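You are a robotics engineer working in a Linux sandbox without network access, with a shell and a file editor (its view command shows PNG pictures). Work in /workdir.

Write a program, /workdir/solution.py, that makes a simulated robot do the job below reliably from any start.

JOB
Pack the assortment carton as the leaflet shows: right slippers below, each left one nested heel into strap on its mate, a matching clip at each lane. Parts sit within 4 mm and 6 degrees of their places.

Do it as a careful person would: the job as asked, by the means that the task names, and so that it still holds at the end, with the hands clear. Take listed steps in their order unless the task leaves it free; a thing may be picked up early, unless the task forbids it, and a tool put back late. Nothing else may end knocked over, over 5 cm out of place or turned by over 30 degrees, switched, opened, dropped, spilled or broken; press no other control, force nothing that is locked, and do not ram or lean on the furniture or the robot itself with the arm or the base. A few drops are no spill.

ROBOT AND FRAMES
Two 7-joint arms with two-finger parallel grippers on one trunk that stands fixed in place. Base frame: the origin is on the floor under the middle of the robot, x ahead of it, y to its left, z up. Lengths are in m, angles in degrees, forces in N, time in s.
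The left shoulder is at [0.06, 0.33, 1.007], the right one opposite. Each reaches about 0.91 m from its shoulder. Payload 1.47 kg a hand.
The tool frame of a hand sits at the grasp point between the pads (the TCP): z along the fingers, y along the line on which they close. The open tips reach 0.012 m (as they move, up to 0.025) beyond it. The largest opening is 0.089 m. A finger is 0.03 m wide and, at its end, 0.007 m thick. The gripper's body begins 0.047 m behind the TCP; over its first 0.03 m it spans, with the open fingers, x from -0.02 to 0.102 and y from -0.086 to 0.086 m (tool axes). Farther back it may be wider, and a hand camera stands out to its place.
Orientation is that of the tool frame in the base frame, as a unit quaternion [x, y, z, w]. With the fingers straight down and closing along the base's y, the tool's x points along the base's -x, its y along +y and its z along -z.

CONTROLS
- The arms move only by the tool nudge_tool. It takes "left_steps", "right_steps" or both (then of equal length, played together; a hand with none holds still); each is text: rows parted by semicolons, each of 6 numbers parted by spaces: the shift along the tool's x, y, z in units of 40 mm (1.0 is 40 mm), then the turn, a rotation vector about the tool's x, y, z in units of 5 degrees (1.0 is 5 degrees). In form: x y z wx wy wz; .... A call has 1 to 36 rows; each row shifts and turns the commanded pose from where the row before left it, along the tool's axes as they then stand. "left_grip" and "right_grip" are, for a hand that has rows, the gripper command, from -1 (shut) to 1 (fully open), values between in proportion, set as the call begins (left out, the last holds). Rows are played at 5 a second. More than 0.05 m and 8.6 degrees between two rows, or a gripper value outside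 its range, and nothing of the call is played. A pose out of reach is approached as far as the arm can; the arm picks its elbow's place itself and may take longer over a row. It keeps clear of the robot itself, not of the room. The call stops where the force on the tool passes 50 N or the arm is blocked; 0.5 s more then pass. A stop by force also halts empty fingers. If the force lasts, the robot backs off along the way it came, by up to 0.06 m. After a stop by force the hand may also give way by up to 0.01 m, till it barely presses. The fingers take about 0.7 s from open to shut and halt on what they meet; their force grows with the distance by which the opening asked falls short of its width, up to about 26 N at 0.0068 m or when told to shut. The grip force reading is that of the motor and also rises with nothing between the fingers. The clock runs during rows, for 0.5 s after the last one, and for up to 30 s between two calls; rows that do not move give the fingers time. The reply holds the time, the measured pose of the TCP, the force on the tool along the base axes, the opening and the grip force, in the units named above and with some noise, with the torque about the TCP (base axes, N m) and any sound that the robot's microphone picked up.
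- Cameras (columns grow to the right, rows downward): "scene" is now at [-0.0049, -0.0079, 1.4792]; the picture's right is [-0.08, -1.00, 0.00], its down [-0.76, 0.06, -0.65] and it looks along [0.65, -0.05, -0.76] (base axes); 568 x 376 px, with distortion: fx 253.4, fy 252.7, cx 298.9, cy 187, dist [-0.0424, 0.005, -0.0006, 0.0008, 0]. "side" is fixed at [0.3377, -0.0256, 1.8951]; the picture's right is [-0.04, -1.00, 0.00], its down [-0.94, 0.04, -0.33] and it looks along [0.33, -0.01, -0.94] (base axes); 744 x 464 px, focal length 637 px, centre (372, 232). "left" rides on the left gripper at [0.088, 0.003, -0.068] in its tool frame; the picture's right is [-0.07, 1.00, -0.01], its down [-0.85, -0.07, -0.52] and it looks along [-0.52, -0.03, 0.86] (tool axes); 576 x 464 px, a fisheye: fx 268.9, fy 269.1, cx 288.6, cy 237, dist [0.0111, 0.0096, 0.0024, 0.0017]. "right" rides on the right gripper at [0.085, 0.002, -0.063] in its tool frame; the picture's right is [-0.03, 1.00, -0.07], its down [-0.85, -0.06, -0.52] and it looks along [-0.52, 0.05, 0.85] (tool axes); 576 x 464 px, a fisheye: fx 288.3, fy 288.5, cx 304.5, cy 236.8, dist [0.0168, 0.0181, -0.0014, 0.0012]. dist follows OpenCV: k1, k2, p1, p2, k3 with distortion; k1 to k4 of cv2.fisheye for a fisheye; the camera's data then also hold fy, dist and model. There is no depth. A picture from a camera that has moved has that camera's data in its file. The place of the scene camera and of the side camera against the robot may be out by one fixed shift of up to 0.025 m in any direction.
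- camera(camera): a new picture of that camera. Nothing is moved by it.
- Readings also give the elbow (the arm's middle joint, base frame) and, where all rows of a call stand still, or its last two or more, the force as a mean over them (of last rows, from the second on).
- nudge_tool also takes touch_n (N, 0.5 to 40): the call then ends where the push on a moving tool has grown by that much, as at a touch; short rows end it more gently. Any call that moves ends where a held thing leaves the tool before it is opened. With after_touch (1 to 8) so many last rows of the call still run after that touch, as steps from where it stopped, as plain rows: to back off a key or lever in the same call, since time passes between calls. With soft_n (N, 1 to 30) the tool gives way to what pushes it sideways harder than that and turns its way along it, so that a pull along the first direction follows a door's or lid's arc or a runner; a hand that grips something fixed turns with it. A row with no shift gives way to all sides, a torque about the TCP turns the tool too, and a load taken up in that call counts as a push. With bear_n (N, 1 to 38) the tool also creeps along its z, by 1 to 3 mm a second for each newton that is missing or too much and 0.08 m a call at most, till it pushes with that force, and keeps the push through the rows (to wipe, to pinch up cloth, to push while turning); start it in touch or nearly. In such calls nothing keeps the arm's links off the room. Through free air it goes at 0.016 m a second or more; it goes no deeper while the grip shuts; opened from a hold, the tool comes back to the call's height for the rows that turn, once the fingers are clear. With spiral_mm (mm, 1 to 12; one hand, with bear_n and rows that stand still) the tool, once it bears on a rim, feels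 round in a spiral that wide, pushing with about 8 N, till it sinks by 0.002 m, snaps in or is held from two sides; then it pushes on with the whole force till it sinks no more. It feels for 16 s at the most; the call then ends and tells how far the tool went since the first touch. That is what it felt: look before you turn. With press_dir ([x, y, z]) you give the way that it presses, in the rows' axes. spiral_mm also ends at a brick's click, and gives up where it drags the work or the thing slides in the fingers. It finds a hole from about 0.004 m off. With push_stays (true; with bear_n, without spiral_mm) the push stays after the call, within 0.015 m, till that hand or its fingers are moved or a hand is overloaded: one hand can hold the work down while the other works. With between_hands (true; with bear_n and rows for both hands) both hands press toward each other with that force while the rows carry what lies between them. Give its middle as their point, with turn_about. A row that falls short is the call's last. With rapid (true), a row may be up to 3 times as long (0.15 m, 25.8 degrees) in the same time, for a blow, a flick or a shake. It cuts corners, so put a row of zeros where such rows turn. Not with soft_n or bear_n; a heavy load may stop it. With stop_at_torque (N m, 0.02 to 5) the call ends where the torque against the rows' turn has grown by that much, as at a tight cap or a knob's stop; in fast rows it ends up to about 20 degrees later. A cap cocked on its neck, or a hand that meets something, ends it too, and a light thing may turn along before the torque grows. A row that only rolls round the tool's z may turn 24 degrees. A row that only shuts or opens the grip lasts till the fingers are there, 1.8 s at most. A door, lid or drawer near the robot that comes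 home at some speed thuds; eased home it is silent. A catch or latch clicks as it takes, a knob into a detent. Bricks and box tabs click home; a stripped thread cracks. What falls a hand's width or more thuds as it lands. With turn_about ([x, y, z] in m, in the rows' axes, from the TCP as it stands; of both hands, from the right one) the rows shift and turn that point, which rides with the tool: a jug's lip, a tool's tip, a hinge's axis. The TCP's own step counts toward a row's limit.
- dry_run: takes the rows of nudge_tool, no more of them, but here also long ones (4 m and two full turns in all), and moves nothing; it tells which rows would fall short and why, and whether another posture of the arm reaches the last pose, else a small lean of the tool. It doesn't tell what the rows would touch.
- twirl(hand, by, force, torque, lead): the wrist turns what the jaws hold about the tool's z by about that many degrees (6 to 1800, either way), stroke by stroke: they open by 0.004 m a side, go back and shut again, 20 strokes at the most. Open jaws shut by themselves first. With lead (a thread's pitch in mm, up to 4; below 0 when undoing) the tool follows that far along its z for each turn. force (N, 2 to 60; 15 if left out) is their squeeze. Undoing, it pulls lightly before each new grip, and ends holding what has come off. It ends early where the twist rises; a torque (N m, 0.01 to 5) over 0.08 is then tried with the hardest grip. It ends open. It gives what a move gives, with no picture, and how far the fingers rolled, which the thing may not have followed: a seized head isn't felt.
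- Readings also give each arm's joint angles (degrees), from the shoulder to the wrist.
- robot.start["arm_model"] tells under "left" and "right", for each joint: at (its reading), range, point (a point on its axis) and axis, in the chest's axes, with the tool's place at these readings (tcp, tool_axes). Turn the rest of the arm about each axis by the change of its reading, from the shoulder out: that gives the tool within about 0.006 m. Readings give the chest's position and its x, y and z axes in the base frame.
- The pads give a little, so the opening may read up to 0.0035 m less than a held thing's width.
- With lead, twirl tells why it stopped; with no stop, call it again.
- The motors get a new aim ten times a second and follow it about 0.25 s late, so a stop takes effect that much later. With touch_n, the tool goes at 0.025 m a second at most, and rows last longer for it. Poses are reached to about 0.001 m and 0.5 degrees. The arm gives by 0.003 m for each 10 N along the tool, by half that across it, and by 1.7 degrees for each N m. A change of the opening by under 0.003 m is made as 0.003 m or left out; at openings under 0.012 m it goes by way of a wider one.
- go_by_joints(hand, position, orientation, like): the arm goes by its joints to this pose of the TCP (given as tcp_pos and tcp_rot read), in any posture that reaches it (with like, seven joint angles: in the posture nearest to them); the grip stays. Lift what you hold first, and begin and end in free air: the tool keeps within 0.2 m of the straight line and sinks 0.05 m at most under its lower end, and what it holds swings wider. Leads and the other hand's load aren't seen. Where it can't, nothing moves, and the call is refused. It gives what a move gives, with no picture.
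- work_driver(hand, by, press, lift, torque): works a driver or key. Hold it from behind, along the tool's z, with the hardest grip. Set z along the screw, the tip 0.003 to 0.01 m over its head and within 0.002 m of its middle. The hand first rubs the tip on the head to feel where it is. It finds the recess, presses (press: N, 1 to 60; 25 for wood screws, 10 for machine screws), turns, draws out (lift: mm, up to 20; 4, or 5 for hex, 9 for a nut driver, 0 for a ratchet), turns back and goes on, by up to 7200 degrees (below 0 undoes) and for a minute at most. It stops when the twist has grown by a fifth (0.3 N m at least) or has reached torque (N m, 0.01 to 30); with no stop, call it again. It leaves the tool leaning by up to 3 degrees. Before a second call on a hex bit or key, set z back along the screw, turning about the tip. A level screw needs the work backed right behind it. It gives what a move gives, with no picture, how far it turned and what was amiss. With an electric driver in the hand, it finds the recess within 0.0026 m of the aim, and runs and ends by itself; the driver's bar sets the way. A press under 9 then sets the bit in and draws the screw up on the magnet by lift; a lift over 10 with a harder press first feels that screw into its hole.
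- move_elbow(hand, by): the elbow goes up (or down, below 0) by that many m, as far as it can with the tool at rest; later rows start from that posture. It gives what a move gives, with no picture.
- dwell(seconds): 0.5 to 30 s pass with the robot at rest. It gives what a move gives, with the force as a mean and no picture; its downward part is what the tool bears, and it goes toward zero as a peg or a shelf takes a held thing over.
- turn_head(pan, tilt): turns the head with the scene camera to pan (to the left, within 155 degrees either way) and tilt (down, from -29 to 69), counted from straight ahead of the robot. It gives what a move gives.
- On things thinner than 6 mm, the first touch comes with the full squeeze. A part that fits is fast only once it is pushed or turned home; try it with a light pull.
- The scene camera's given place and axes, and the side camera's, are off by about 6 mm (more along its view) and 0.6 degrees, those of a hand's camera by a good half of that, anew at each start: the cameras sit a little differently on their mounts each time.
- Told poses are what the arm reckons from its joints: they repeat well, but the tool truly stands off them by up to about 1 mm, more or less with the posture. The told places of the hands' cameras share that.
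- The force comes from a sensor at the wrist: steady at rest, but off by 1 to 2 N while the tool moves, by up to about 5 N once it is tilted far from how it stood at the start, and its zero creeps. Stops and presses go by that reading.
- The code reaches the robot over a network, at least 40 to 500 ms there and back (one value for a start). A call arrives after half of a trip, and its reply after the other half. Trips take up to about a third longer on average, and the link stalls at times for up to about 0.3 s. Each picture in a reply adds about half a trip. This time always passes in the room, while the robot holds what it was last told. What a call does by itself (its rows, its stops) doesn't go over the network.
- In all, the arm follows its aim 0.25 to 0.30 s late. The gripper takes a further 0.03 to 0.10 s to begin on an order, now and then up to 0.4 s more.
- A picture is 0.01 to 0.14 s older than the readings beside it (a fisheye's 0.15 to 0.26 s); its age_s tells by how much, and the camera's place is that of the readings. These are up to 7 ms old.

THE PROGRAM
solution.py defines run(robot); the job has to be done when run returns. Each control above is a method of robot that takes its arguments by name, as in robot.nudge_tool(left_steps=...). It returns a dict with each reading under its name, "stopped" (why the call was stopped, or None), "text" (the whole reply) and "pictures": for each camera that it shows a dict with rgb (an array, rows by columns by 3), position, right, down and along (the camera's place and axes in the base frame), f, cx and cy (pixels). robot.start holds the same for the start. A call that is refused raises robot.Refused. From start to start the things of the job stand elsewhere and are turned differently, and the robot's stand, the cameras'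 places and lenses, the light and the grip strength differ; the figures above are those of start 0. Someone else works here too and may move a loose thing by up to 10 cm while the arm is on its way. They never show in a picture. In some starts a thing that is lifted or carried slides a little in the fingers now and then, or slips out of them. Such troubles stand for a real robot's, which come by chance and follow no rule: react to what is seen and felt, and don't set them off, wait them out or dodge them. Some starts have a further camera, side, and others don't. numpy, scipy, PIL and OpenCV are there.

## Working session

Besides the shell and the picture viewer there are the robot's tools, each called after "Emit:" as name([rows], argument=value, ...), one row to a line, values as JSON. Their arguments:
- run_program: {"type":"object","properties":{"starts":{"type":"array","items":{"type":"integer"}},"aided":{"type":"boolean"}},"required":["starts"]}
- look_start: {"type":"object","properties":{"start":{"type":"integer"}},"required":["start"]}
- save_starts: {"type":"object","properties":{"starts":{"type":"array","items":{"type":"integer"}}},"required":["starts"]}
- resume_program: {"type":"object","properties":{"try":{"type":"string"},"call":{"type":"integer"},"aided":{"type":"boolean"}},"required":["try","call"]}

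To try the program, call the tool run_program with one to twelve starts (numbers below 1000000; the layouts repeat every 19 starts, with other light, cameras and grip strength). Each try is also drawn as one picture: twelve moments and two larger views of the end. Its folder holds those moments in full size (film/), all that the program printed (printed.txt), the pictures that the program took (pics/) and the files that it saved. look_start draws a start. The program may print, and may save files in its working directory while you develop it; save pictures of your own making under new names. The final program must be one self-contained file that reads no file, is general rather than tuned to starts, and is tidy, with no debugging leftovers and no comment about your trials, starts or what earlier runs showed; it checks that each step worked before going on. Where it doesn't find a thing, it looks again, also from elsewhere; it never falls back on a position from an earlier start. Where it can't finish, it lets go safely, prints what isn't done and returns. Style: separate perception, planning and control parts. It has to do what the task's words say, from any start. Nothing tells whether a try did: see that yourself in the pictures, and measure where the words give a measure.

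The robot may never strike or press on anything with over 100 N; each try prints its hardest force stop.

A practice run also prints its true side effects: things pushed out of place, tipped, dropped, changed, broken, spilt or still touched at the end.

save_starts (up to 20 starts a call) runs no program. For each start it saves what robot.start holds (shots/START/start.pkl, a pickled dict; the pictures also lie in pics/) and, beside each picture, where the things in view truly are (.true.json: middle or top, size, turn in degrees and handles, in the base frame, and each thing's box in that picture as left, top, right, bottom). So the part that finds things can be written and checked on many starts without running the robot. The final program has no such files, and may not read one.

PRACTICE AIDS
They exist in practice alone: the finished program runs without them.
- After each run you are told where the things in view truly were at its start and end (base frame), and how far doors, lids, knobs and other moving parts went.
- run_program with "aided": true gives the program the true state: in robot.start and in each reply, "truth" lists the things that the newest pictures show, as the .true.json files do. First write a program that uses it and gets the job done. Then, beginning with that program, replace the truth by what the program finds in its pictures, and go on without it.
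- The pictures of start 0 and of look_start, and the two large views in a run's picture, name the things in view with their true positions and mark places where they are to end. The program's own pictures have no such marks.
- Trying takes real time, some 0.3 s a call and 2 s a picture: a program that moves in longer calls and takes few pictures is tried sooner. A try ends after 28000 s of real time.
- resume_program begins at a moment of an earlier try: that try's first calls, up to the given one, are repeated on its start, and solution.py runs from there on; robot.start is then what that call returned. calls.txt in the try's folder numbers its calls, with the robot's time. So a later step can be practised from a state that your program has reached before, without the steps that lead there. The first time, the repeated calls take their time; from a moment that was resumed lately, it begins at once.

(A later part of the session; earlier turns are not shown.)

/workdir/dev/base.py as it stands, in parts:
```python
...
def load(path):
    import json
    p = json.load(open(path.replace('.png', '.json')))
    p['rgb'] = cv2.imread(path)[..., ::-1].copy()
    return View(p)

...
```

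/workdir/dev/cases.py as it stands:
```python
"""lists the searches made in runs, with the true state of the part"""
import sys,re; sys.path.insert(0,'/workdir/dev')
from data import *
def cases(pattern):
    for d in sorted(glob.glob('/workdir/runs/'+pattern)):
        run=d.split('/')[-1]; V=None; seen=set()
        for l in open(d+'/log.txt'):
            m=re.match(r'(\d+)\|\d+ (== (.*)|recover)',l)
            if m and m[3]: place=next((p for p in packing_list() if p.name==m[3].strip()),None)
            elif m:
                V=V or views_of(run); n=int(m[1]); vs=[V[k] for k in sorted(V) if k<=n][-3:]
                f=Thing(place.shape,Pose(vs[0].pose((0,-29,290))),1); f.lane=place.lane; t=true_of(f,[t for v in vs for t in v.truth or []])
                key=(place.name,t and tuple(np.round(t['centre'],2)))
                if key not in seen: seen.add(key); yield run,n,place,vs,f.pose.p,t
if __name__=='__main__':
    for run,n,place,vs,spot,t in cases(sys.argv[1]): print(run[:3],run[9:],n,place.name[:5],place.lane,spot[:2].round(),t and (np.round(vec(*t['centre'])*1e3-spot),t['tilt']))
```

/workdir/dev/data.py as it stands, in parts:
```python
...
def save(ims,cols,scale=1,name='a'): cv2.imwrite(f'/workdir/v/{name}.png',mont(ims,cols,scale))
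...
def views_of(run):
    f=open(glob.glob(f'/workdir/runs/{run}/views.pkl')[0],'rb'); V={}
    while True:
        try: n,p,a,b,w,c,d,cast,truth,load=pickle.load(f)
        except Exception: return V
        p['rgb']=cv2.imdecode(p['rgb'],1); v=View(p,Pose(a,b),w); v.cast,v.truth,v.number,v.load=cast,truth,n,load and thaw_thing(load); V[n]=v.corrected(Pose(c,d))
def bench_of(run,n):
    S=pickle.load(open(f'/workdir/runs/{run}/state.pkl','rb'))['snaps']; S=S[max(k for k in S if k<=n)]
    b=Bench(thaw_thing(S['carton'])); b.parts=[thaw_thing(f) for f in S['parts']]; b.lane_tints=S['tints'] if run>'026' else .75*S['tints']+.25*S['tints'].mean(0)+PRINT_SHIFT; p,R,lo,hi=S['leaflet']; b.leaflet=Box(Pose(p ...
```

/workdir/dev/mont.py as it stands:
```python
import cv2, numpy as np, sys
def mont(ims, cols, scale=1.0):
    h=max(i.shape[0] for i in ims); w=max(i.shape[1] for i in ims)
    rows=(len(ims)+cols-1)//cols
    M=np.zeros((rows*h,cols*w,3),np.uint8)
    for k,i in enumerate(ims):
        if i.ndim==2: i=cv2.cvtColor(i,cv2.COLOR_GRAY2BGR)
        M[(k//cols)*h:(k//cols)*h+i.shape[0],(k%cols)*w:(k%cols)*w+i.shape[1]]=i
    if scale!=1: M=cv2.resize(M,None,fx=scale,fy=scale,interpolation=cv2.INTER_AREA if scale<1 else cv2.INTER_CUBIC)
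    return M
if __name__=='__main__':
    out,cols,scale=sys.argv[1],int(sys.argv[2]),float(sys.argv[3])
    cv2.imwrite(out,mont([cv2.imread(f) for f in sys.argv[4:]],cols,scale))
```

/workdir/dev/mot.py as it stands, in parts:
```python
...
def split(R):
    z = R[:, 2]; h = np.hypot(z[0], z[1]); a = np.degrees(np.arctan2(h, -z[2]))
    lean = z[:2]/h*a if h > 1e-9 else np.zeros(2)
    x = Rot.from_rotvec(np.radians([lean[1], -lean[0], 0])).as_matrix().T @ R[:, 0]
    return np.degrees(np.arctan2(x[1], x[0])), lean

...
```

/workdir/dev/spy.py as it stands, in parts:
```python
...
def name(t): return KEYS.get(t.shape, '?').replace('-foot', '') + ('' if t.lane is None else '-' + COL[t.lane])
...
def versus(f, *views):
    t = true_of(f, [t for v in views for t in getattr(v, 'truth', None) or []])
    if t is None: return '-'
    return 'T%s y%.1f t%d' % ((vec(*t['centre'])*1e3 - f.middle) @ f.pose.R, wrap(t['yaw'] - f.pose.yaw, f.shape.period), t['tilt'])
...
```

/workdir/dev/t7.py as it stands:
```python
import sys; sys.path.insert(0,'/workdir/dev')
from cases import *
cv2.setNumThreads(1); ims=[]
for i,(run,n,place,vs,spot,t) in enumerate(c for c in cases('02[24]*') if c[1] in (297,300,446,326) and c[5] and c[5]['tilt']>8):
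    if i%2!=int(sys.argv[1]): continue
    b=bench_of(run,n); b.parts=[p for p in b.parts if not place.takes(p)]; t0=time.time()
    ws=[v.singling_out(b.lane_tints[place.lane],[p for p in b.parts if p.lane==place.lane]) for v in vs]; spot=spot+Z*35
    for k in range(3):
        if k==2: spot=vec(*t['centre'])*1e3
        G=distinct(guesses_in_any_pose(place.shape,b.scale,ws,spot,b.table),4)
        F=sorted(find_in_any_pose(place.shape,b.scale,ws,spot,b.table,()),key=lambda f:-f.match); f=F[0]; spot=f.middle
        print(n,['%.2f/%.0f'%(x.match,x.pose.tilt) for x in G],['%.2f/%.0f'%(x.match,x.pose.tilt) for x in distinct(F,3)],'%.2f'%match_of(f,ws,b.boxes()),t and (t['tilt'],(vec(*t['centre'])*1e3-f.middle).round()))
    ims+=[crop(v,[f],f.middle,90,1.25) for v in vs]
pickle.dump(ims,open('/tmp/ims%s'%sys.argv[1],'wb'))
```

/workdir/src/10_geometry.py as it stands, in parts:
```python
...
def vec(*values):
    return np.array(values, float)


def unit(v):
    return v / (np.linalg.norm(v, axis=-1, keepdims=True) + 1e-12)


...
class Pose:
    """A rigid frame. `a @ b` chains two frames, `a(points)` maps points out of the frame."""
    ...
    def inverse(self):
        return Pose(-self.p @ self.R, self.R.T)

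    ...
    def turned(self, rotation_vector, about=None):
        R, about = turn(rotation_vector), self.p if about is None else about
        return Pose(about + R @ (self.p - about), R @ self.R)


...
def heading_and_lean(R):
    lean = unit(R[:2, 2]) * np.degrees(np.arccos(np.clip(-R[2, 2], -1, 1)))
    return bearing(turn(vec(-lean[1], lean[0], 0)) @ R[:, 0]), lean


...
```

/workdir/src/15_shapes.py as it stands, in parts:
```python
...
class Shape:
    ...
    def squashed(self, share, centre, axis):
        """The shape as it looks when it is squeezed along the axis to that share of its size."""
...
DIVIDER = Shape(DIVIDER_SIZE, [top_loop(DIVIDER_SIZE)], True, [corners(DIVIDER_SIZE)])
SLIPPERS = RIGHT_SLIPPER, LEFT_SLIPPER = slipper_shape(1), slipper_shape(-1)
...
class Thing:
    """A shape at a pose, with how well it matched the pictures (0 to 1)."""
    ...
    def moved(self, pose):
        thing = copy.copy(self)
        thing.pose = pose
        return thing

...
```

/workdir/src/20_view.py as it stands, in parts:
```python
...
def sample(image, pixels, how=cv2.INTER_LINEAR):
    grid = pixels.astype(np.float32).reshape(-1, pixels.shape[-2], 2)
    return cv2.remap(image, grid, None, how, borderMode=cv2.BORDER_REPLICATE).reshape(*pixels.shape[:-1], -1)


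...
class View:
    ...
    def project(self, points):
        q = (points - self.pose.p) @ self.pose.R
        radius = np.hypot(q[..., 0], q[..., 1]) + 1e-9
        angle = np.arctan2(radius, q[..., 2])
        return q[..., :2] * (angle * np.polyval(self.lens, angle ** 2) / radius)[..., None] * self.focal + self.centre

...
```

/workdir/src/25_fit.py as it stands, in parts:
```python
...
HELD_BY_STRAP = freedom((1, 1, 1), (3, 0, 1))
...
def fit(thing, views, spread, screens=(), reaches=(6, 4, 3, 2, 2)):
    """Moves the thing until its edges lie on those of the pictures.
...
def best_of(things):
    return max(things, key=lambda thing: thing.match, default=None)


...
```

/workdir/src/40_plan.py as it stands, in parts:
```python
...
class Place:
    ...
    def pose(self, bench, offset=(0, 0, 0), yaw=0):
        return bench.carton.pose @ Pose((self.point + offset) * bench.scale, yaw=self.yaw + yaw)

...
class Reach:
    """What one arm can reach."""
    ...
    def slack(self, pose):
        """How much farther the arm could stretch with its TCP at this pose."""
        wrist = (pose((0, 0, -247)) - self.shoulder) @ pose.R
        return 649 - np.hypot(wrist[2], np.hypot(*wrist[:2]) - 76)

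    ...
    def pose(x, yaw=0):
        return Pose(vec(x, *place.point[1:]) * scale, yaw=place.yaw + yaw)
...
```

View /workdir/v/a.png

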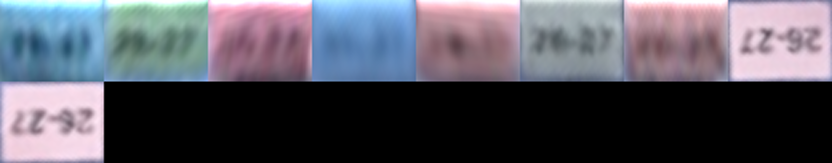

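```bash
cd /workdir
for s in 103 107 111; do grep -h -A9 "nest_slipper" runs/024_start$s/log.txt | grep "carry\| load \| at " | sed -E 's/^[0-9]+\|[0-9]+ //; s/carry (.)[a-z]* nest_slipper lean ([0-9]+).*gcost ([0-9]+).*/\n\1 \2 \3/; s/load left-[a-z]* //; s/ seen.*//; s/assumed//' | tr '\n' ' ' | sed -E 's/  ([lr] )/\n\1/g' | cut -c1-130; echo; done
cat > /tmp/t.py <<'EOF'
import sys; sys.path.insert(0,'/workdir/dev')
from cases import *
def top(vs,pose,z,r,k):
    u,w=np.meshgrid(np.arange(r,-r,-1/k),np.arange(r,-r,-1/k)); P=pose(np.dstack([w,u,0*u+z])); return np.clip(np.mean([sample(v.image,v.project(P)) for v in vs],0)[...,::-1]*1.1,0,255).astype(np.uint8)
V=views_of('022_start105'); b=bench_of('022_start105',659); vs=[V[k] for k in V if k<=659][-3:]
ims=[top(vs,b.carton.pose@Pose((-140*b.scale,-149*b.scale,0)),z,50,2) for z in (0,8,14,20,26)]
V=views_of('024_start107'); b=bench_of('024_start107',100); vs=[V[k] for k in (287,289,278)]; d=sorted((p for p in b.parts if p.shape is DIVIDER),key=lambda p:p.pose.p[1])[1]
ims+=[top(vs,Pose(np.r_[d.pose.p[:2],b.table]),z,100,1) for z in (0,12,18,24,30)]
save(ims,5)
EOF
python /tmp/t.py
```

```text
 r 0 0 w45.2/6 m0.74 [-0. 1.1 1.1] [-2.6 0. 0. ]  T[-0.5 1. 0.9] y-0.5 t2
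l 0 0 w45.2/7 m0.72 [0. 0.9 0.1] [-2.3 0. -0. ]  T[-0.1 -6.5 2.9] y0.0 t2
l 5 5 w44.7/7 m0.71 [0. 0.1 -0.1] [-0.2 -0. -0. ]  T[1.6 0.2 0.5] y-0.6 t1
r 0 0 w45.2/7 m0.75 [-0. 1.1 1.1] [-2.6 -0. -0. ]  T[-0.2 0.5 0.8] y0.0 t2 

 l 0 0 w42.4/7 m0.78 [0. 0.8 -0.1] [-2.1 -0. 0. ]  T[0.7 -7.7 3.8] y-0.8 t3
r 0 0 w42.4/7 m0.72 [0. 1. 0.8] [-2.6 0. 0. ]  T[0.4 0.7 1.2] y-0.8 t3
r 0 0 w42.4/7 m0.73 [-0. 1.1 0.2] [-2.9 -0. -0. ]  T[2.4 -4.9 2.2] y-0.2 t2
l 0 0 w42.1/7 m0.78 [0. 0.7 0.5] [-1.9 -0. -0. ]  T[0.7 -8.3 3.3] y-0.6 t3 

 r 0 0 w44.5/7 m0.72 [0. 0.8 1.2] [-1.9 0. 0. ]  T[-0. 0.2 0.3] y-0.2 t2
l 0 0 w44.7/7 m0.73 [0. 1.2 1.8] [-2.9 0. -0. ]  T[-1.3 -6. 2.1] y-0.0 t2
r 0 0 w44.7/7 m0.75 [0. 0.7 1.1] [-1.8 -0. 0. ]  T[-0.5 0. 0. ] y-0.0 t2
l 15 17 carry left put_slipper lean 25 w79 gcost 25 cost 32 [5. 44. 63.] 180 t0
r 0 0 w44.5/6 m0.70 [0. 2.2 0.8] [-5.3 -0. 0. ]  T[-0.5 -0.8 0.8] y-0.9 t5 
```

View /workdir/v/a.png

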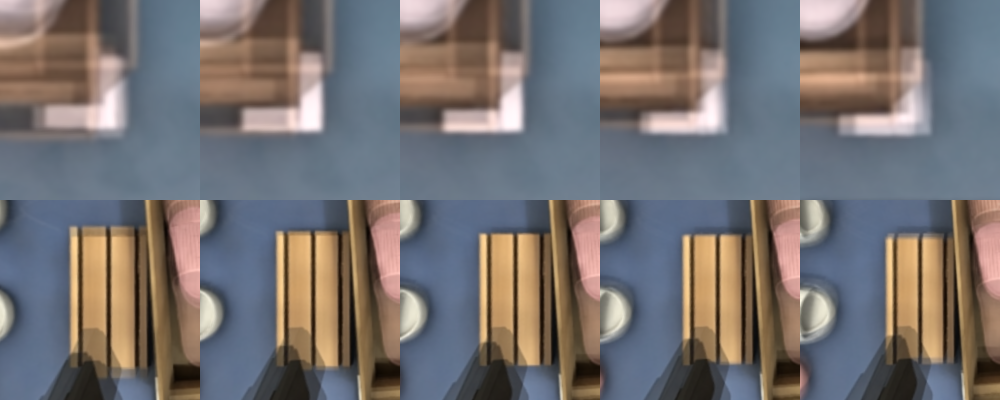

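```bash
cd /workdir && cat > /tmp/t.py <<'EOF'
import sys; sys.path.insert(0,'/workdir/dev')
from cases import *
for d in sorted(glob.glob('/workdir/runs/024*')):
    run=d.split('/')[-1]; V=views_of(run); L=open(d+'/log.txt').read().split('\n')
    for n,v in V.items():
        if v.load and v.load.shape in SLIPPERS:
            thing=v.load.moved(v.hand@v.load.pose); width=(52 if v.opening<55 else 76.5)*thing.scale
            hand, share = thing.pose.inverse @ v.hand, min(1, v.opening / width)
            F=[fit(Thing(thing.shape.squashed(share + e, hand(Z * 8) / thing.scale, hand.R[:, 1]), thing.pose, thing.scale), [v], HELD_BY_STRAP, reaches=(12, 8, 6, 4, 3, 2))[0] for e in (0,-.02,.03)]; f=best_of(F); c=thing.pose.inverse@f.pose
            at=next((l.split(' at ')[1] for l in L if ' at [' in l and n<int(l.split('|')[0])<n+20),'')
            print(' '.join(('%s %.0f %d %s y%.1f %s %s'%(name(thing)[0],v.opening,F.index(f),c.p,c.yaw,versus(thing,v),at)).split()).replace('[ ','['))
EOF
python /tmp/t.py
```

```text
r 68 2 [2.1 -1.4 0.2] y0.4 T[2. -2.5 1.4] y-0.5 t1 [-91.7 -81.2 57. ] 89.7
r 45 0 [-0.2 0.2 0.8] y0.3 T[0.2 0.2 -0.1] y0.5 t3 [-64.7 2.7 -0. ] 1.2
r 45 2 [-1.2 0.2 0.4] y-0.1 T[-0.4 0.3 1.2] y0.4 t2 [-52.6 0.8 -0. ] 0.1
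r 45 2 [-0.8 0.5 -0.6] y0.1 T[-1.2 0.3 1.3] y0.4 t7 [-62.4 2.6 -0. ] 2.1
r 68 0 [-2.1 -2. 1.9] y0.6 T[-1.7 -3.7 1.1] y-0.1 t1 [-88.3 83. 57. ] -91.0
r 45 0 [1.5 0.1 0.5] y0.9 T[0.9 -5.5 2.3] y-0.3 t2 [-51.1 -0.7 -0. ] -0.8
l 45 0 [-0.3 0.1 1.1] y-1.1 T[-0.5 1. 0.9] y-0.5 t2 [0.4 -0.1 -0. ] -0.9
l 45 0 [-1.4 0.1 0.2] y-1.1 T[-0.1 -6.5 2.9] y0.0 t2 [3.4 0.6 -0.1] -2.0
l 45 2 [0.7 0.4 -0.1] y0.3 T[1.6 0.2 0.5] y-0.6 t1 [-0.4 0.8 -0. ] -0.9
l 45 0 [-0. 0.1 1.1] y-1.0 T[-0.2 0.5 0.8] y0.0 t2 [0.3 0.4 -0. ] -1.5
r 42 1 [0.5 -1.5 1.6] y0.8 T[-0.4 -1.1 1.4] y0.4 t7 [-70.9 3. -0. ] 2.9
r 41 2 [-0.3 -0.7 0.1] y-1.8 T[1.1 -0.8 13.9] y4.1 t16
r 73 2 [-1.2 -2.9 1.9] y0.1 T[0.7 -0.6 9.8] y0.3 t10
r 64 1 [-1.7 -1.8 2.1] y-0.0 T[-1. -2.4 1.8] y-0.8 t2 [-91. -65.9 57. ] -90.7
r 42 0 [0.1 -0.3 0.1] y1.9 T[-0.5 0.8 1.1] y1.0 t4 [-63.9 0. -0. ] 1.3
r 64 2 [0.1 -0.5 -0.2] y-2.2 T[1. -1.6 0.4] y-0.6 t2 [-91.4 -81.6 57.1] 89.5
r 42 0 [-0.2 -2. -0.3] y0.2 T[-2. 0.9 0.7] y0.1 t6 [-52.5 1.8 -0. ] 3.3
r 42 2 [0.8 -0.6 -0.4] y1.2 T[-1.8 -0.5 1.1] y1.2 t7 [-71.6 2.6 -0. ] 2.3
r 64 1 [-1.2 0.1 1.7] y-0.1 T[-1. -2.1 1.2] y-0.6 t1 [-88.1 152.9 57. ] -91.4
r 42 0 [0.1 -1.1 1.6] y1.4 T[-2. -6.2 2.7] y0.5 t6 [-68.3 2.5 -0. ] 1.9
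l 42 0 [-0.2 0.1 -0. ] y-0.3 T[0.7 -7.7 3.8] y-0.8 t3 [3.2 0.8 0. ] -0.3
l 64 0 [0.2 -0.6 0.1] y0.8 T[-0.4 -2.4 0.9] y-0.6 t2 [-27.1 -66.1 40. ] 90.0
l 42 0 [-0. -1.4 0.9] y-0.3 T[0.4 0.7 1.2] y-0.8 t3 [-0.4 -0.5 -0. ] -1.2
l 42 0 [-0.7 -0.2 0.3] y-1.4 T[2.4 -4.9 2.2] y-0.2 t2 [3.1 0.5 -0. ] -0.4
l 42 0 [-0.1 0.2 0.5] y-0.4 T[0.7 -8.3 3.3] y-0.6 t3 [2.1 1.2 -0. ] -0.4
r 44 2 [-1.1 1. -0. ] y-0.2 T[0.1 0.2 0.7] y0.1 t7 [-72.4 1.7 -0. ] 3.1
r 68 0 [1.9 -2.1 0.8] y0.5 T[2. -3.4 0.6] y-0.3 t1 [-91.4 -82.1 57. ] 90.6
r 45 2 [-1.2 -0. 0.3] y-0.4 T[-0.1 0.1 0.2] y-0.0 t7 [-53.9 2.4 -0. ] 2.1
r 68 0 [-2.2 -3. 1.9] y-0.1 T[-1.8 -2.5 0.8] y-0.8 t2 [-89.4 8.8 57. ] -90.7
r 45 0 [-0. -0. 0.4] y0.6 T[0.8 0.8 -0.6] y0.2 t2 [-52.8 1.2 -0. ] 0.2
r 45 0 [0.1 -0.3 1.6] y-0.1 T[-0.2 0.2 -0. ] y-0.2 t2 [-51.6 -0.1 -0. ] -0.2
l 44 0 [-0.2 0.1 1.3] y-0.2 T[-0. 0.2 0.3] y-0.2 t2 [0.7 0.9 -0. ] 0.2
l 45 0 [-0.4 0.4 1.8] y-1.1 T[-1.3 -6. 2.1] y-0.0 t2 [3.7 0.8 -0. ] -0.3
l 45 0 [-0.3 0.5 1.1] y-0.3 T[-0.5 0. 0. ] y-0.0 t2 [1. -0.4 -0. ] -0.8
l 68 0 [-0.9 -2.7 0.7] y1.5 T[-1.2 -2.3 0.9] y-0.2 t1 [40.5 154.7 40. ] 90.1
l 44 2 [0.6 -1.7 0.9] y-0.1 T[-0.5 -0.8 0.8] y-0.9 t5 [2.2 1.3 -0. ] -1.2
```

```bash
cd /workdir
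cat > /tmp/t.py <<'EOF'
import sys,re; sys.path.insert(0,'/workdir/dev')
from data import *
S=pickle.load(open('/workdir/shots/0/start.pkl','rb')); M=S['arm_model']['left']
J=M['joints'] if 'joints' in M else M
P=np.array([j['point'] for j in J])*1e3; print([j['range'] for j in J],np.linalg.norm(np.diff(P,axis=0),axis=1),np.linalg.norm(P[3]-P[1]),np.linalg.norm(P[5]-P[3]))
A=np.array([j['axis'] for j in J]); at=np.array([j['at'] for j in J])
def fk(q):
    T=Pose()
    for p,a,d in zip(P,A,q-at): T=T@Pose().turned(a*d,p)
    return Pose(Z*1007)@T@Pose(vec(*M['tcp'])*1e3,np.array(M['tool_axes']).T)
R=Reach(1)
for q in ([27,-1,-2,144,14,-5,10],[15,36,11,82,-7,63,-32],[12,75,-20,46,21,30,-23],[16,29,-6,112,0,25,11],[10,40,0,70,0,90,0],[10,30,0,100,70,60,0],[10,30,0,100,0,90,0],[10,30,0,140,0,-40,0],[81,43,-55,107,10,28,30]):
    pose=fk(vec(*q)); d=649-R.slack(pose); w=pose((0,0,-247))-R.shoulder
    print(q,round(d),'%.0f'%np.degrees(np.arccos(unit(w)@pose.R[:,2])),heading_and_lean(pose.R)[1])
EOF
python /tmp/t.py
```

```text
Traceback (most recent call last):
  File "/tmp/t.py", line 5, in <module>
    P=np.array([j['point'] for j in J])*1e3; print([j['range'] for j in J],np.linalg.norm(np.diff(P,axis=0),axis=1),np.linalg.norm(P[3]-P[1]),np.linalg.norm(P[5]-P[3]))
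                ~^^^^^^^^^
TypeError: string indices must be integers, not 'str'
```

```bash
cd /workdir && ls && wc -l src/*.py
```

```text
__pycache__
ats
build
dev
ed.py
gr
lg
old
pics
resume
runs
seg
shots
sm
solution.py
src
start0
stats
v
  140 src/10_geometry.py
  177 src/15_shapes.py
   82 src/20_view.py
  174 src/25_fit.py
  314 src/30_find.py
  283 src/40_plan.py
  139 src/60_arm.py
  498 src/70_job.py
 1807 total
```

```bash
cd /workdir && cat src/00* src/10* src/15* src/20* 2>/dev/null
```

```text
"""Packs the assortment carton: end pieces, dividers, right slippers, left slippers, clips.

Lengths are in mm and angles in degrees; only View and Arm deal in the robot's metres.
The parts' measures are those of a set of scale 1. The set's true scale is taken from the carton.
"""
import collections
import contextlib
import copy
import functools
import itertools

import cv2
import numpy as np
from scipy import fft
from scipy.interpolate import CubicSpline
from scipy.spatial.transform import Rotation

# ======================================================================================================
# Geometry
# ======================================================================================================

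X, Y, Z = np.eye(3)
WIDE = 89.0  # the fingers' largest opening


def vec(*values):
    return np.array(values, float)


def unit(v):
    return v / (np.linalg.norm(v, axis=-1, keepdims=True) + 1e-12)


def wrap(angle, period=360):
    return (angle + period / 2) % period - period / 2


def sin(angle):
    return np.sin(np.radians(angle))


def cos(angle):
    return np.cos(np.radians(angle))


def bearing(v):
    return np.degrees(np.arctan2(v[1], v[0]))


def turn(rotation_vector):
    return cv2.Rodrigues(np.radians(rotation_vector))[0]


def angle_of(R):
    return np.degrees(np.arccos(np.clip((np.trace(R) - 1) / 2, -1, 1)))


class Pose:
    """A rigid frame. `a @ b` chains two frames, `a(points)` maps points out of the frame."""

    def __init__(self, p=(0, 0, 0), R=None, yaw=0):
        self.p = np.array(p, float)
        self.R = turn(Z * yaw) if R is None else R

    def __matmul__(self, other):
        return Pose(self(other.p), self.R @ other.R)

    def __call__(self, points):
        return np.asarray(points, float) @ self.R.T + self.p

    @property
    def inverse(self):
        return Pose(-self.p @ self.R, self.R.T)

    @property
    def yaw(self):
        return bearing(self.R[:, 0])

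    @property
    def tilt(self):
        return np.degrees(np.arccos(np.clip(self.R[2, 2], -1, 1)))

    def shifted(self, by):
        return Pose(self.p + by, self.R)

    def turned(self, rotation_vector, about=None):
        R, about = turn(rotation_vector), self.p if about is None else about
        return Pose(about + R @ (self.p - about), R @ self.R)


class Box:
    def __init__(self, pose, low, high):
        self.pose, self.low, self.high = pose, vec(*low), vec(*high)

    def distance(self, points):
        """Signed distance of each point: below zero inside the box."""
        local = self.pose.inverse(points)
        out = np.maximum(self.low - local, local - self.high)
        return np.linalg.norm(np.maximum(out, 0), axis=-1) + np.minimum(out.max(-1), 0)

    def hides(self, eye, points, margin):
        """Whether the box, grown by the margin, stands between the eye and each point."""
        inward = self.pose.inverse
        origin = inward(eye)
        ray = inward(points) - origin + 1e-9
        a, b = (self.low - margin - origin) / ray, (self.high + margin - origin) / ray
        return np.maximum(np.minimum(a, b).max(-1), 0) < np.minimum(np.maximum(a, b).min(-1), 1)


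def hand_rotation(heading, lean=(0, 0)):
    """The hand with its camera side toward `heading`, the fingers leaning off the vertical toward (x, y)."""
    return turn(vec(lean[1], -lean[0], 0)) @ turn(Z * heading) @ np.diag([1.0, -1.0, -1.0])


def heading_and_lean(R):
    lean = unit(R[:2, 2]) * np.degrees(np.arccos(np.clip(-R[2, 2], -1, 1)))
    return bearing(turn(vec(-lean[1], lean[0], 0)) @ R[:, 0]), lean


def finger_reach(opening):
    """How far the fingertips stand beyond the TCP at this opening."""
    return np.sqrt(55.0 ** 2 - (opening / 2 - 9) ** 2) - 30.07


def at_tips(point, R, opening):
    """The TCP pose that puts the middle between the fingertips on the point."""
    return Pose(point - R[:, 2] * finger_reach(opening), R)


def way_out(hand):
    """The steepest way up along the faces of the pads."""
    return unit(Z - hand.R[:, 1] * hand.R[2, 1])


class Trouble(Exception):
    """A step did not go as planned. If a part has gone astray, it is likely near one of the spots."""

    def __init__(self, message, *spots):
        super().__init__(message)
        self.spots = spots


# ======================================================================================================
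# The parts
# ======================================================================================================

CARTON_SIZE, WALL, FLOOR = vec(280.1, 297.6, 68.5), 3.3, 4.0
END_PIECE_SIZE, GROOVE = vec(290.0, 15.3, 46.0), 9.3
DIVIDER_SIZE = vec(260.0, 3.0, 57.0)
SLIPPER_SIZE, FOOTBED = vec(61.0, 154.0, 46.0), 14.0
CLIP_SIZE = vec(32.0, 10.0, 25.0)
LANE_PITCH = 73.4
RACK_FLOOR = 5.0
STRAP_REAR, STRAP_MIDDLE, STRAP_FRONT = 3.4, 29.7, 53.5
NEST = 21.0  # a nested slipper's underside, on the rim of its mate's sole

# A right slipper with its toe toward +y: the sole's outline, its wall as (inset, height at the heel, height at
# the toe), and the strap's arches at the rear, in the middle and at the front.
SOLE = ((0.1, -77.4), (16.6, -72.2), (24.7, -54.4), (26.0, -25.2), (29.4, 4.7), (29.9, 34.9),
        (24.0, 58.2), (11.0, 71.8), (-3.1, 75.3), (-18.2, 70.5), (-27.9, 55.6), (-30.3, 29.7),
        (-27.6, 0.2), (-23.7, -28.0), (-24.7, -54.5), (-16.7, -72.5))
SOLE_WALL = ((4.8, 0.4, 2.4), (0.2, 2.9, 4.1), (0.0, 14.1, 11.5), (0.5, 17.2, 15.3))
STRAP = (((-27.3, -3.8, 18.2), (-25.0, 2.9, 34.7), (-14.2, 4.7, 43.6), (-0.1, 5.5, 45.5),
          (13.6, 4.9, 43.1), (24.1, 3.6, 34.4), (28.1, -4.3, 18.6)),
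         ((-29.6, 30.0, 17.0), (-25.4, 29.8, 27.6), (-13.6, 29.6, 34.8), (-0.1, 29.8, 37.5),
          (12.7, 29.4, 33.5), (24.0, 30.0, 27.3), (29.0, 30.0, 16.8)),
         ((-26.5, 57.8, 15.9), (-22.3, 55.5, 23.3), (-11.9, 53.9, 27.3), (0.0, 52.6, 28.0),
          (11.0, 51.7, 26.6), (21.5, 50.8, 22.5), (25.9, 51.0, 16.2)))


def dotted(line, spacing=3.0):
    """Evenly spaced points along a polyline, with its direction at each."""
    line = np.asarray(line, float)
    steps = np.diff(line, axis=0)
    length = np.r_[0, np.cumsum(np.linalg.norm(steps, axis=1))]
    count = max(1, int(length[-1] / spacing))
    at = (np.arange(count) + 0.5) * length[-1] / count
    index = np.searchsorted(length, at) - 1
    directions = unit(steps[index])
    return line[index] + directions * (at - length[index])[:, None], directions


def closed(loop):
    return np.concatenate([loop, loop[:1]])


def corners(size):
    return np.array(list(itertools.product((-0.5, 0.5), (-0.5, 0.5), (0, 1)))) * size


def top_loop(size):
    """The top face's edge, anticlockwise."""
    return closed(vec((-0.5, -0.5, 1), (0.5, -0.5, 1), (0.5, 0.5, 1), (-0.5, 0.5, 1)) * size)


class Shape:
    """The edges by which a thing is seen. Its origin is the middle of its underside.

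    plan: level loops that are searched for. If `lit`, they bound a top face that is lighter than what is beside it.
    solids: convex point sets whose joint silhouette shows. creases: (line, direction from which it shows).
    """

    def __init__(self, size, plan, lit=False, solids=(), creases=(), period=180, spacing=3.0):
        self.size, self.lit, self.solids, self.period, self.spacing = size, lit, solids, period, spacing
        self.plan = [np.concatenate(part) for part in zip(*(dotted(loop, spacing) for loop in plan))]
        self.creases = [dotted(line, spacing) + (facing,) for line, facing in creases]

    def squashed(self, share, centre, axis):
        """The shape as it looks when it is squeezed along the axis to that share of its size."""
        def squash(points):
            return points + (share - 1) * np.outer((points - centre) @ axis, axis)
        shape = copy.copy(self)
        shape.solids = [squash(points) for points in self.solids]
        shape.creases = [(squash(points), *rest) for points, *rest in self.creases]
        return shape

    def edges(self, eye):
        """Points, directions and `lit` marks of the edges that show from the eye."""
        found = [self.plan] if self.lit and eye[2] > self.size[2] else []
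        lit_count = sum(len(points) for points, _ in found)
        for points, directions, facing in self.creases:
            shown = (eye - points) @ facing > 0
            found.append((points[shown], directions[shown]))
        forward = unit(Z * self.size[2] / 2 - eye)
        across = np.linalg.svd(forward[None])[2][1:]

        def flat(points):
            return ((points - eye) @ across.T / ((points - eye) @ forward)[:, None]).astype(np.float32)

        rims = [closed(solid[cv2.convexHull(flat(solid), returnPoints=False)[:, 0]]) for solid in self.solids]
        for rim in rims:
            points, directions = dotted(rim, self.spacing)
            shown = points[:, 2] < self.size[2] + (-2 if lit_count else 2)
            for other in (flat(r) for r in rims if r is not rim):
                inward = unit(np.diff(other, axis=0))[:, ::-1] * (-1, 1)
                shown &= ((flat(points)[:, None] - other[:-1]) * inward).sum(-1).min(1) < 0
            found.append((points[shown], directions[shown]))
        points, directions = (np.concatenate(part) for part in zip(*found))
        return points, directions, np.arange(len(points)) < lit_count


def end_piece_shape():
    """Its three grooves face -y."""
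    loop, (_, thickness, height) = top_loop(END_PIECE_SIZE), END_PIECE_SIZE
    notches = [(k * LANE_PITCH + dx * GROOVE, dy * GROOVE - thickness / 2, height)
               for k in (-1, 0, 1) for dx, dy in ((-0.5, 0), (-0.5, 1), (0.5, 1), (0.5, 0))]
    return Shape(END_PIECE_SIZE, [np.r_[loop[:1], notches, loop[1:]]], True, [corners(END_PIECE_SIZE)], period=360)


def slipper_shape(mirror):
    curve = CubicSpline(np.arange(len(SOLE) + 1), closed(vec(*SOLE)), bc_type='periodic')
    at = np.arange(0, len(SOLE), 0.25)
    outline, inward = curve(at), unit(curve(at, 1))[:, ::-1] * (-1, 1)
    flip = vec(mirror, 1, 1)
    rings = [np.c_[outline + inward * inset, np.interp(outline[:, 1], (-77, 77), heights)] * flip
             for inset, *heights in SOLE_WALL]
    rear, middle, front = (CubicSpline(np.arange(7), arch)(np.linspace(0, 6, 19)) * flip for arch in STRAP)
    creases = [(rear[3:-3], vec(0, 1, 0.2)), (rear[3:-3] * (0.92, 1, 0.94), vec(0, -1, -0.2)),
               (front[3:-3], vec(0, -1, 0.2)), (front[3:-3] * (0.94, 1, 0.92), vec(0, 1, -0.2))]
    return Shape(SLIPPER_SIZE, [closed(rings[2])], False, [np.concatenate(rings), np.r_[rear, middle, front]],
                 creases, period=360)


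def plain_block(size):
    return Shape(size, [top_loop(size)], False, [corners(size)], [(top_loop(size), Z)], spacing=1.5)


CARTON = Shape(CARTON_SIZE, [top_loop(CARTON_SIZE), top_loop(CARTON_SIZE - 2 * WALL * (X + Y))[::-1]], True,
               spacing=6.0)
END_PIECE = end_piece_shape()
DIVIDER = Shape(DIVIDER_SIZE, [top_loop(DIVIDER_SIZE)], True, [corners(DIVIDER_SIZE)])
SLIPPERS = RIGHT_SLIPPER, LEFT_SLIPPER = slipper_shape(1), slipper_shape(-1)
CLIP = plain_block(CLIP_SIZE)


class Thing:
    """A shape at a pose, with how well it matched the pictures (0 to 1)."""

    def __init__(self, shape, pose, scale, match=0.0):
        self.shape, self.pose, self.scale, self.match = shape, pose, scale, match
        self.lane = None

    def at(self, *point):
        """A point given in the measures of a set of scale 1."""
        return self.pose(vec(*point) * self.scale)

    @property
    def middle(self):
        return self.at(0, 0, self.shape.size[2] / 2)

    def outline(self, eye):
        """Points along all the edges that may show from the eye."""
        points = self.shape.edges(self.pose.inverse(eye) / self.scale)[0]
        if self.shape is CARTON:
            points = np.r_[points, points * (1, 1, 0) + Z * FLOOR / 2]
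        return self.pose(points * self.scale)

    def moved(self, pose):
        thing = copy.copy(self)
        thing.pose = pose
        return thing

    def box(self, low=None, high=None):
        if low is None:
            low, high = corners(self.shape.size)[[0, -1]]
        return Box(self.pose, vec(*low) * self.scale, vec(*high) * self.scale)

    def boxes(self):
        """The room that it takes up."""
        if self.shape is CARTON:
            x, y, z = corners(CARTON_SIZE)[-1]
            return [self.box((-x, -y, 0), (WALL - x, y, z)), self.box((x - WALL, -y, 0), (x, y, z)),
                    self.box((-x, -y, 0), (x, WALL - y, z)), self.box((-x, y - WALL, 0), (x, y, z))]
        if self.shape in SLIPPERS:
            return [self.box((-27, -75, 0), (27, 75, 17)), self.box((-29, 0, 0), (29, 55, 30)),
                    self.box((-21, 4, 0), (21, 32, 45))]
        return [self.box()]


# ======================================================================================================
# Perception
# ======================================================================================================

SEEN = 0.45                     # the least match at which a thing counts as seen
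PRINT_SHIFT = vec(-0.03, 0.04)  # the tint of a thing against that of its print on the leaflet's warm paper


def sample(image, pixels, how=cv2.INTER_LINEAR):
    grid = pixels.astype(np.float32).reshape(-1, pixels.shape[-2], 2)
    return cv2.remap(image, grid, None, how, borderMode=cv2.BORDER_REPLICATE).reshape(*pixels.shape[:-1], -1)


def tints(colours):
    """Colours without their brightness: the logarithms of red and of blue against green."""
    logs = np.log(colours + 4)
    return logs[..., ::2] - logs[..., 1:2]


def main_tint(colours):
    return np.median(tints(colours).reshape(-1, 2), axis=0)


class View:
    """One picture of a hand's fisheye camera, with the pose and opening of the hand that took it."""

    def __init__(self, picture, hand, opening):
        axes = np.array([picture['right'], picture['down'], picture['along']], float).T
        self.told = Pose(1000 * vec(*picture['position']), Rotation.from_matrix(axes).as_matrix())
        self.pose, self.hand, self.opening = self.told, hand, opening
        self.cast = np.zeros(2)
        self.focal = vec(picture['f'], picture['fy'])
        self.centre = vec(picture['cx'], picture['cy']) - 0.5
        self.lens = np.r_[picture['dist'][3::-1], 1.0]
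        self.image = cv2.GaussianBlur(np.asarray(picture['rgb'], np.float32), (0, 0), 0.6)
        self.weight = np.ones(self.image.shape[:2], np.float32)

    def singling_out(self, tint, others):
        """The view with little weight on edges that lie away from this tint or belong to the other things."""
        view = copy.copy(self)
        miss = np.linalg.norm(tints(self.image) - self.cast - tint, axis=-1)
        alike = cv2.erode(np.exp(-(miss / 0.2) ** 4).astype(np.float32), np.ones((3, 3)))
        explained = np.zeros_like(alike)
        for thing in others:
            for pixel in self.project(thing.outline(self.pose.p)).round().astype(int):
                cv2.circle(explained, tuple(pixel.tolist()), 3, 0.8, -1)
        view.weight = cv2.dilate(alike, np.ones((11, 11))) * (1 - explained)
        return view

    def corrected(self, mount_error):
        view = copy.copy(self)
        view.pose = self.told @ mount_error
        return view

    def project(self, points):
        q = (points - self.pose.p) @ self.pose.R
        radius = np.hypot(q[..., 0], q[..., 1]) + 1e-9
        angle = np.arctan2(radius, q[..., 2])
        return q[..., :2] * (angle * np.polyval(self.lens, angle ** 2) / radius)[..., None] * self.focal + self.centre

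    def shows(self, points, screens=()):
        """Whether each point is in the picture, hidden neither by the hand nor by one of the boxes."""
        pixels = self.project(points)
        size = vec(*self.image.shape[1::-1])
        seen = np.all((pixels > 6) & (pixels < size - 7), -1) & (np.linalg.norm(pixels - size / 2, axis=-1) < 300)
        for box in hand_boxes(self.hand, self.opening) + list(screens):
            seen &= ~box.hides(self.pose.p, points, 1.0)
        return seen


def hand_boxes(hand, opening):
    """Fingers, knuckles, links and palm of a hand."""
    tip, inner = finger_reach(opening), opening / 2
    boxes = [Box(hand, (-32, -54, -130), (32, 54, -45))]
    for side in (Pose(), Pose(yaw=180)):
        boxes += [Box(hand @ side, (-15, inner, tip - 42), (15, inner + 7, tip)),
                  Box(hand @ side, (-8, inner, tip - 42), (8, inner + 13, tip - 5)),
                  Box(hand @ side, (-17, inner, tip - 54), (17, inner + 19, tip - 36)),
                  Box(hand @ side, (-17, 0, -50), (17, inner + 46, tip - 50))]
    return boxes
```

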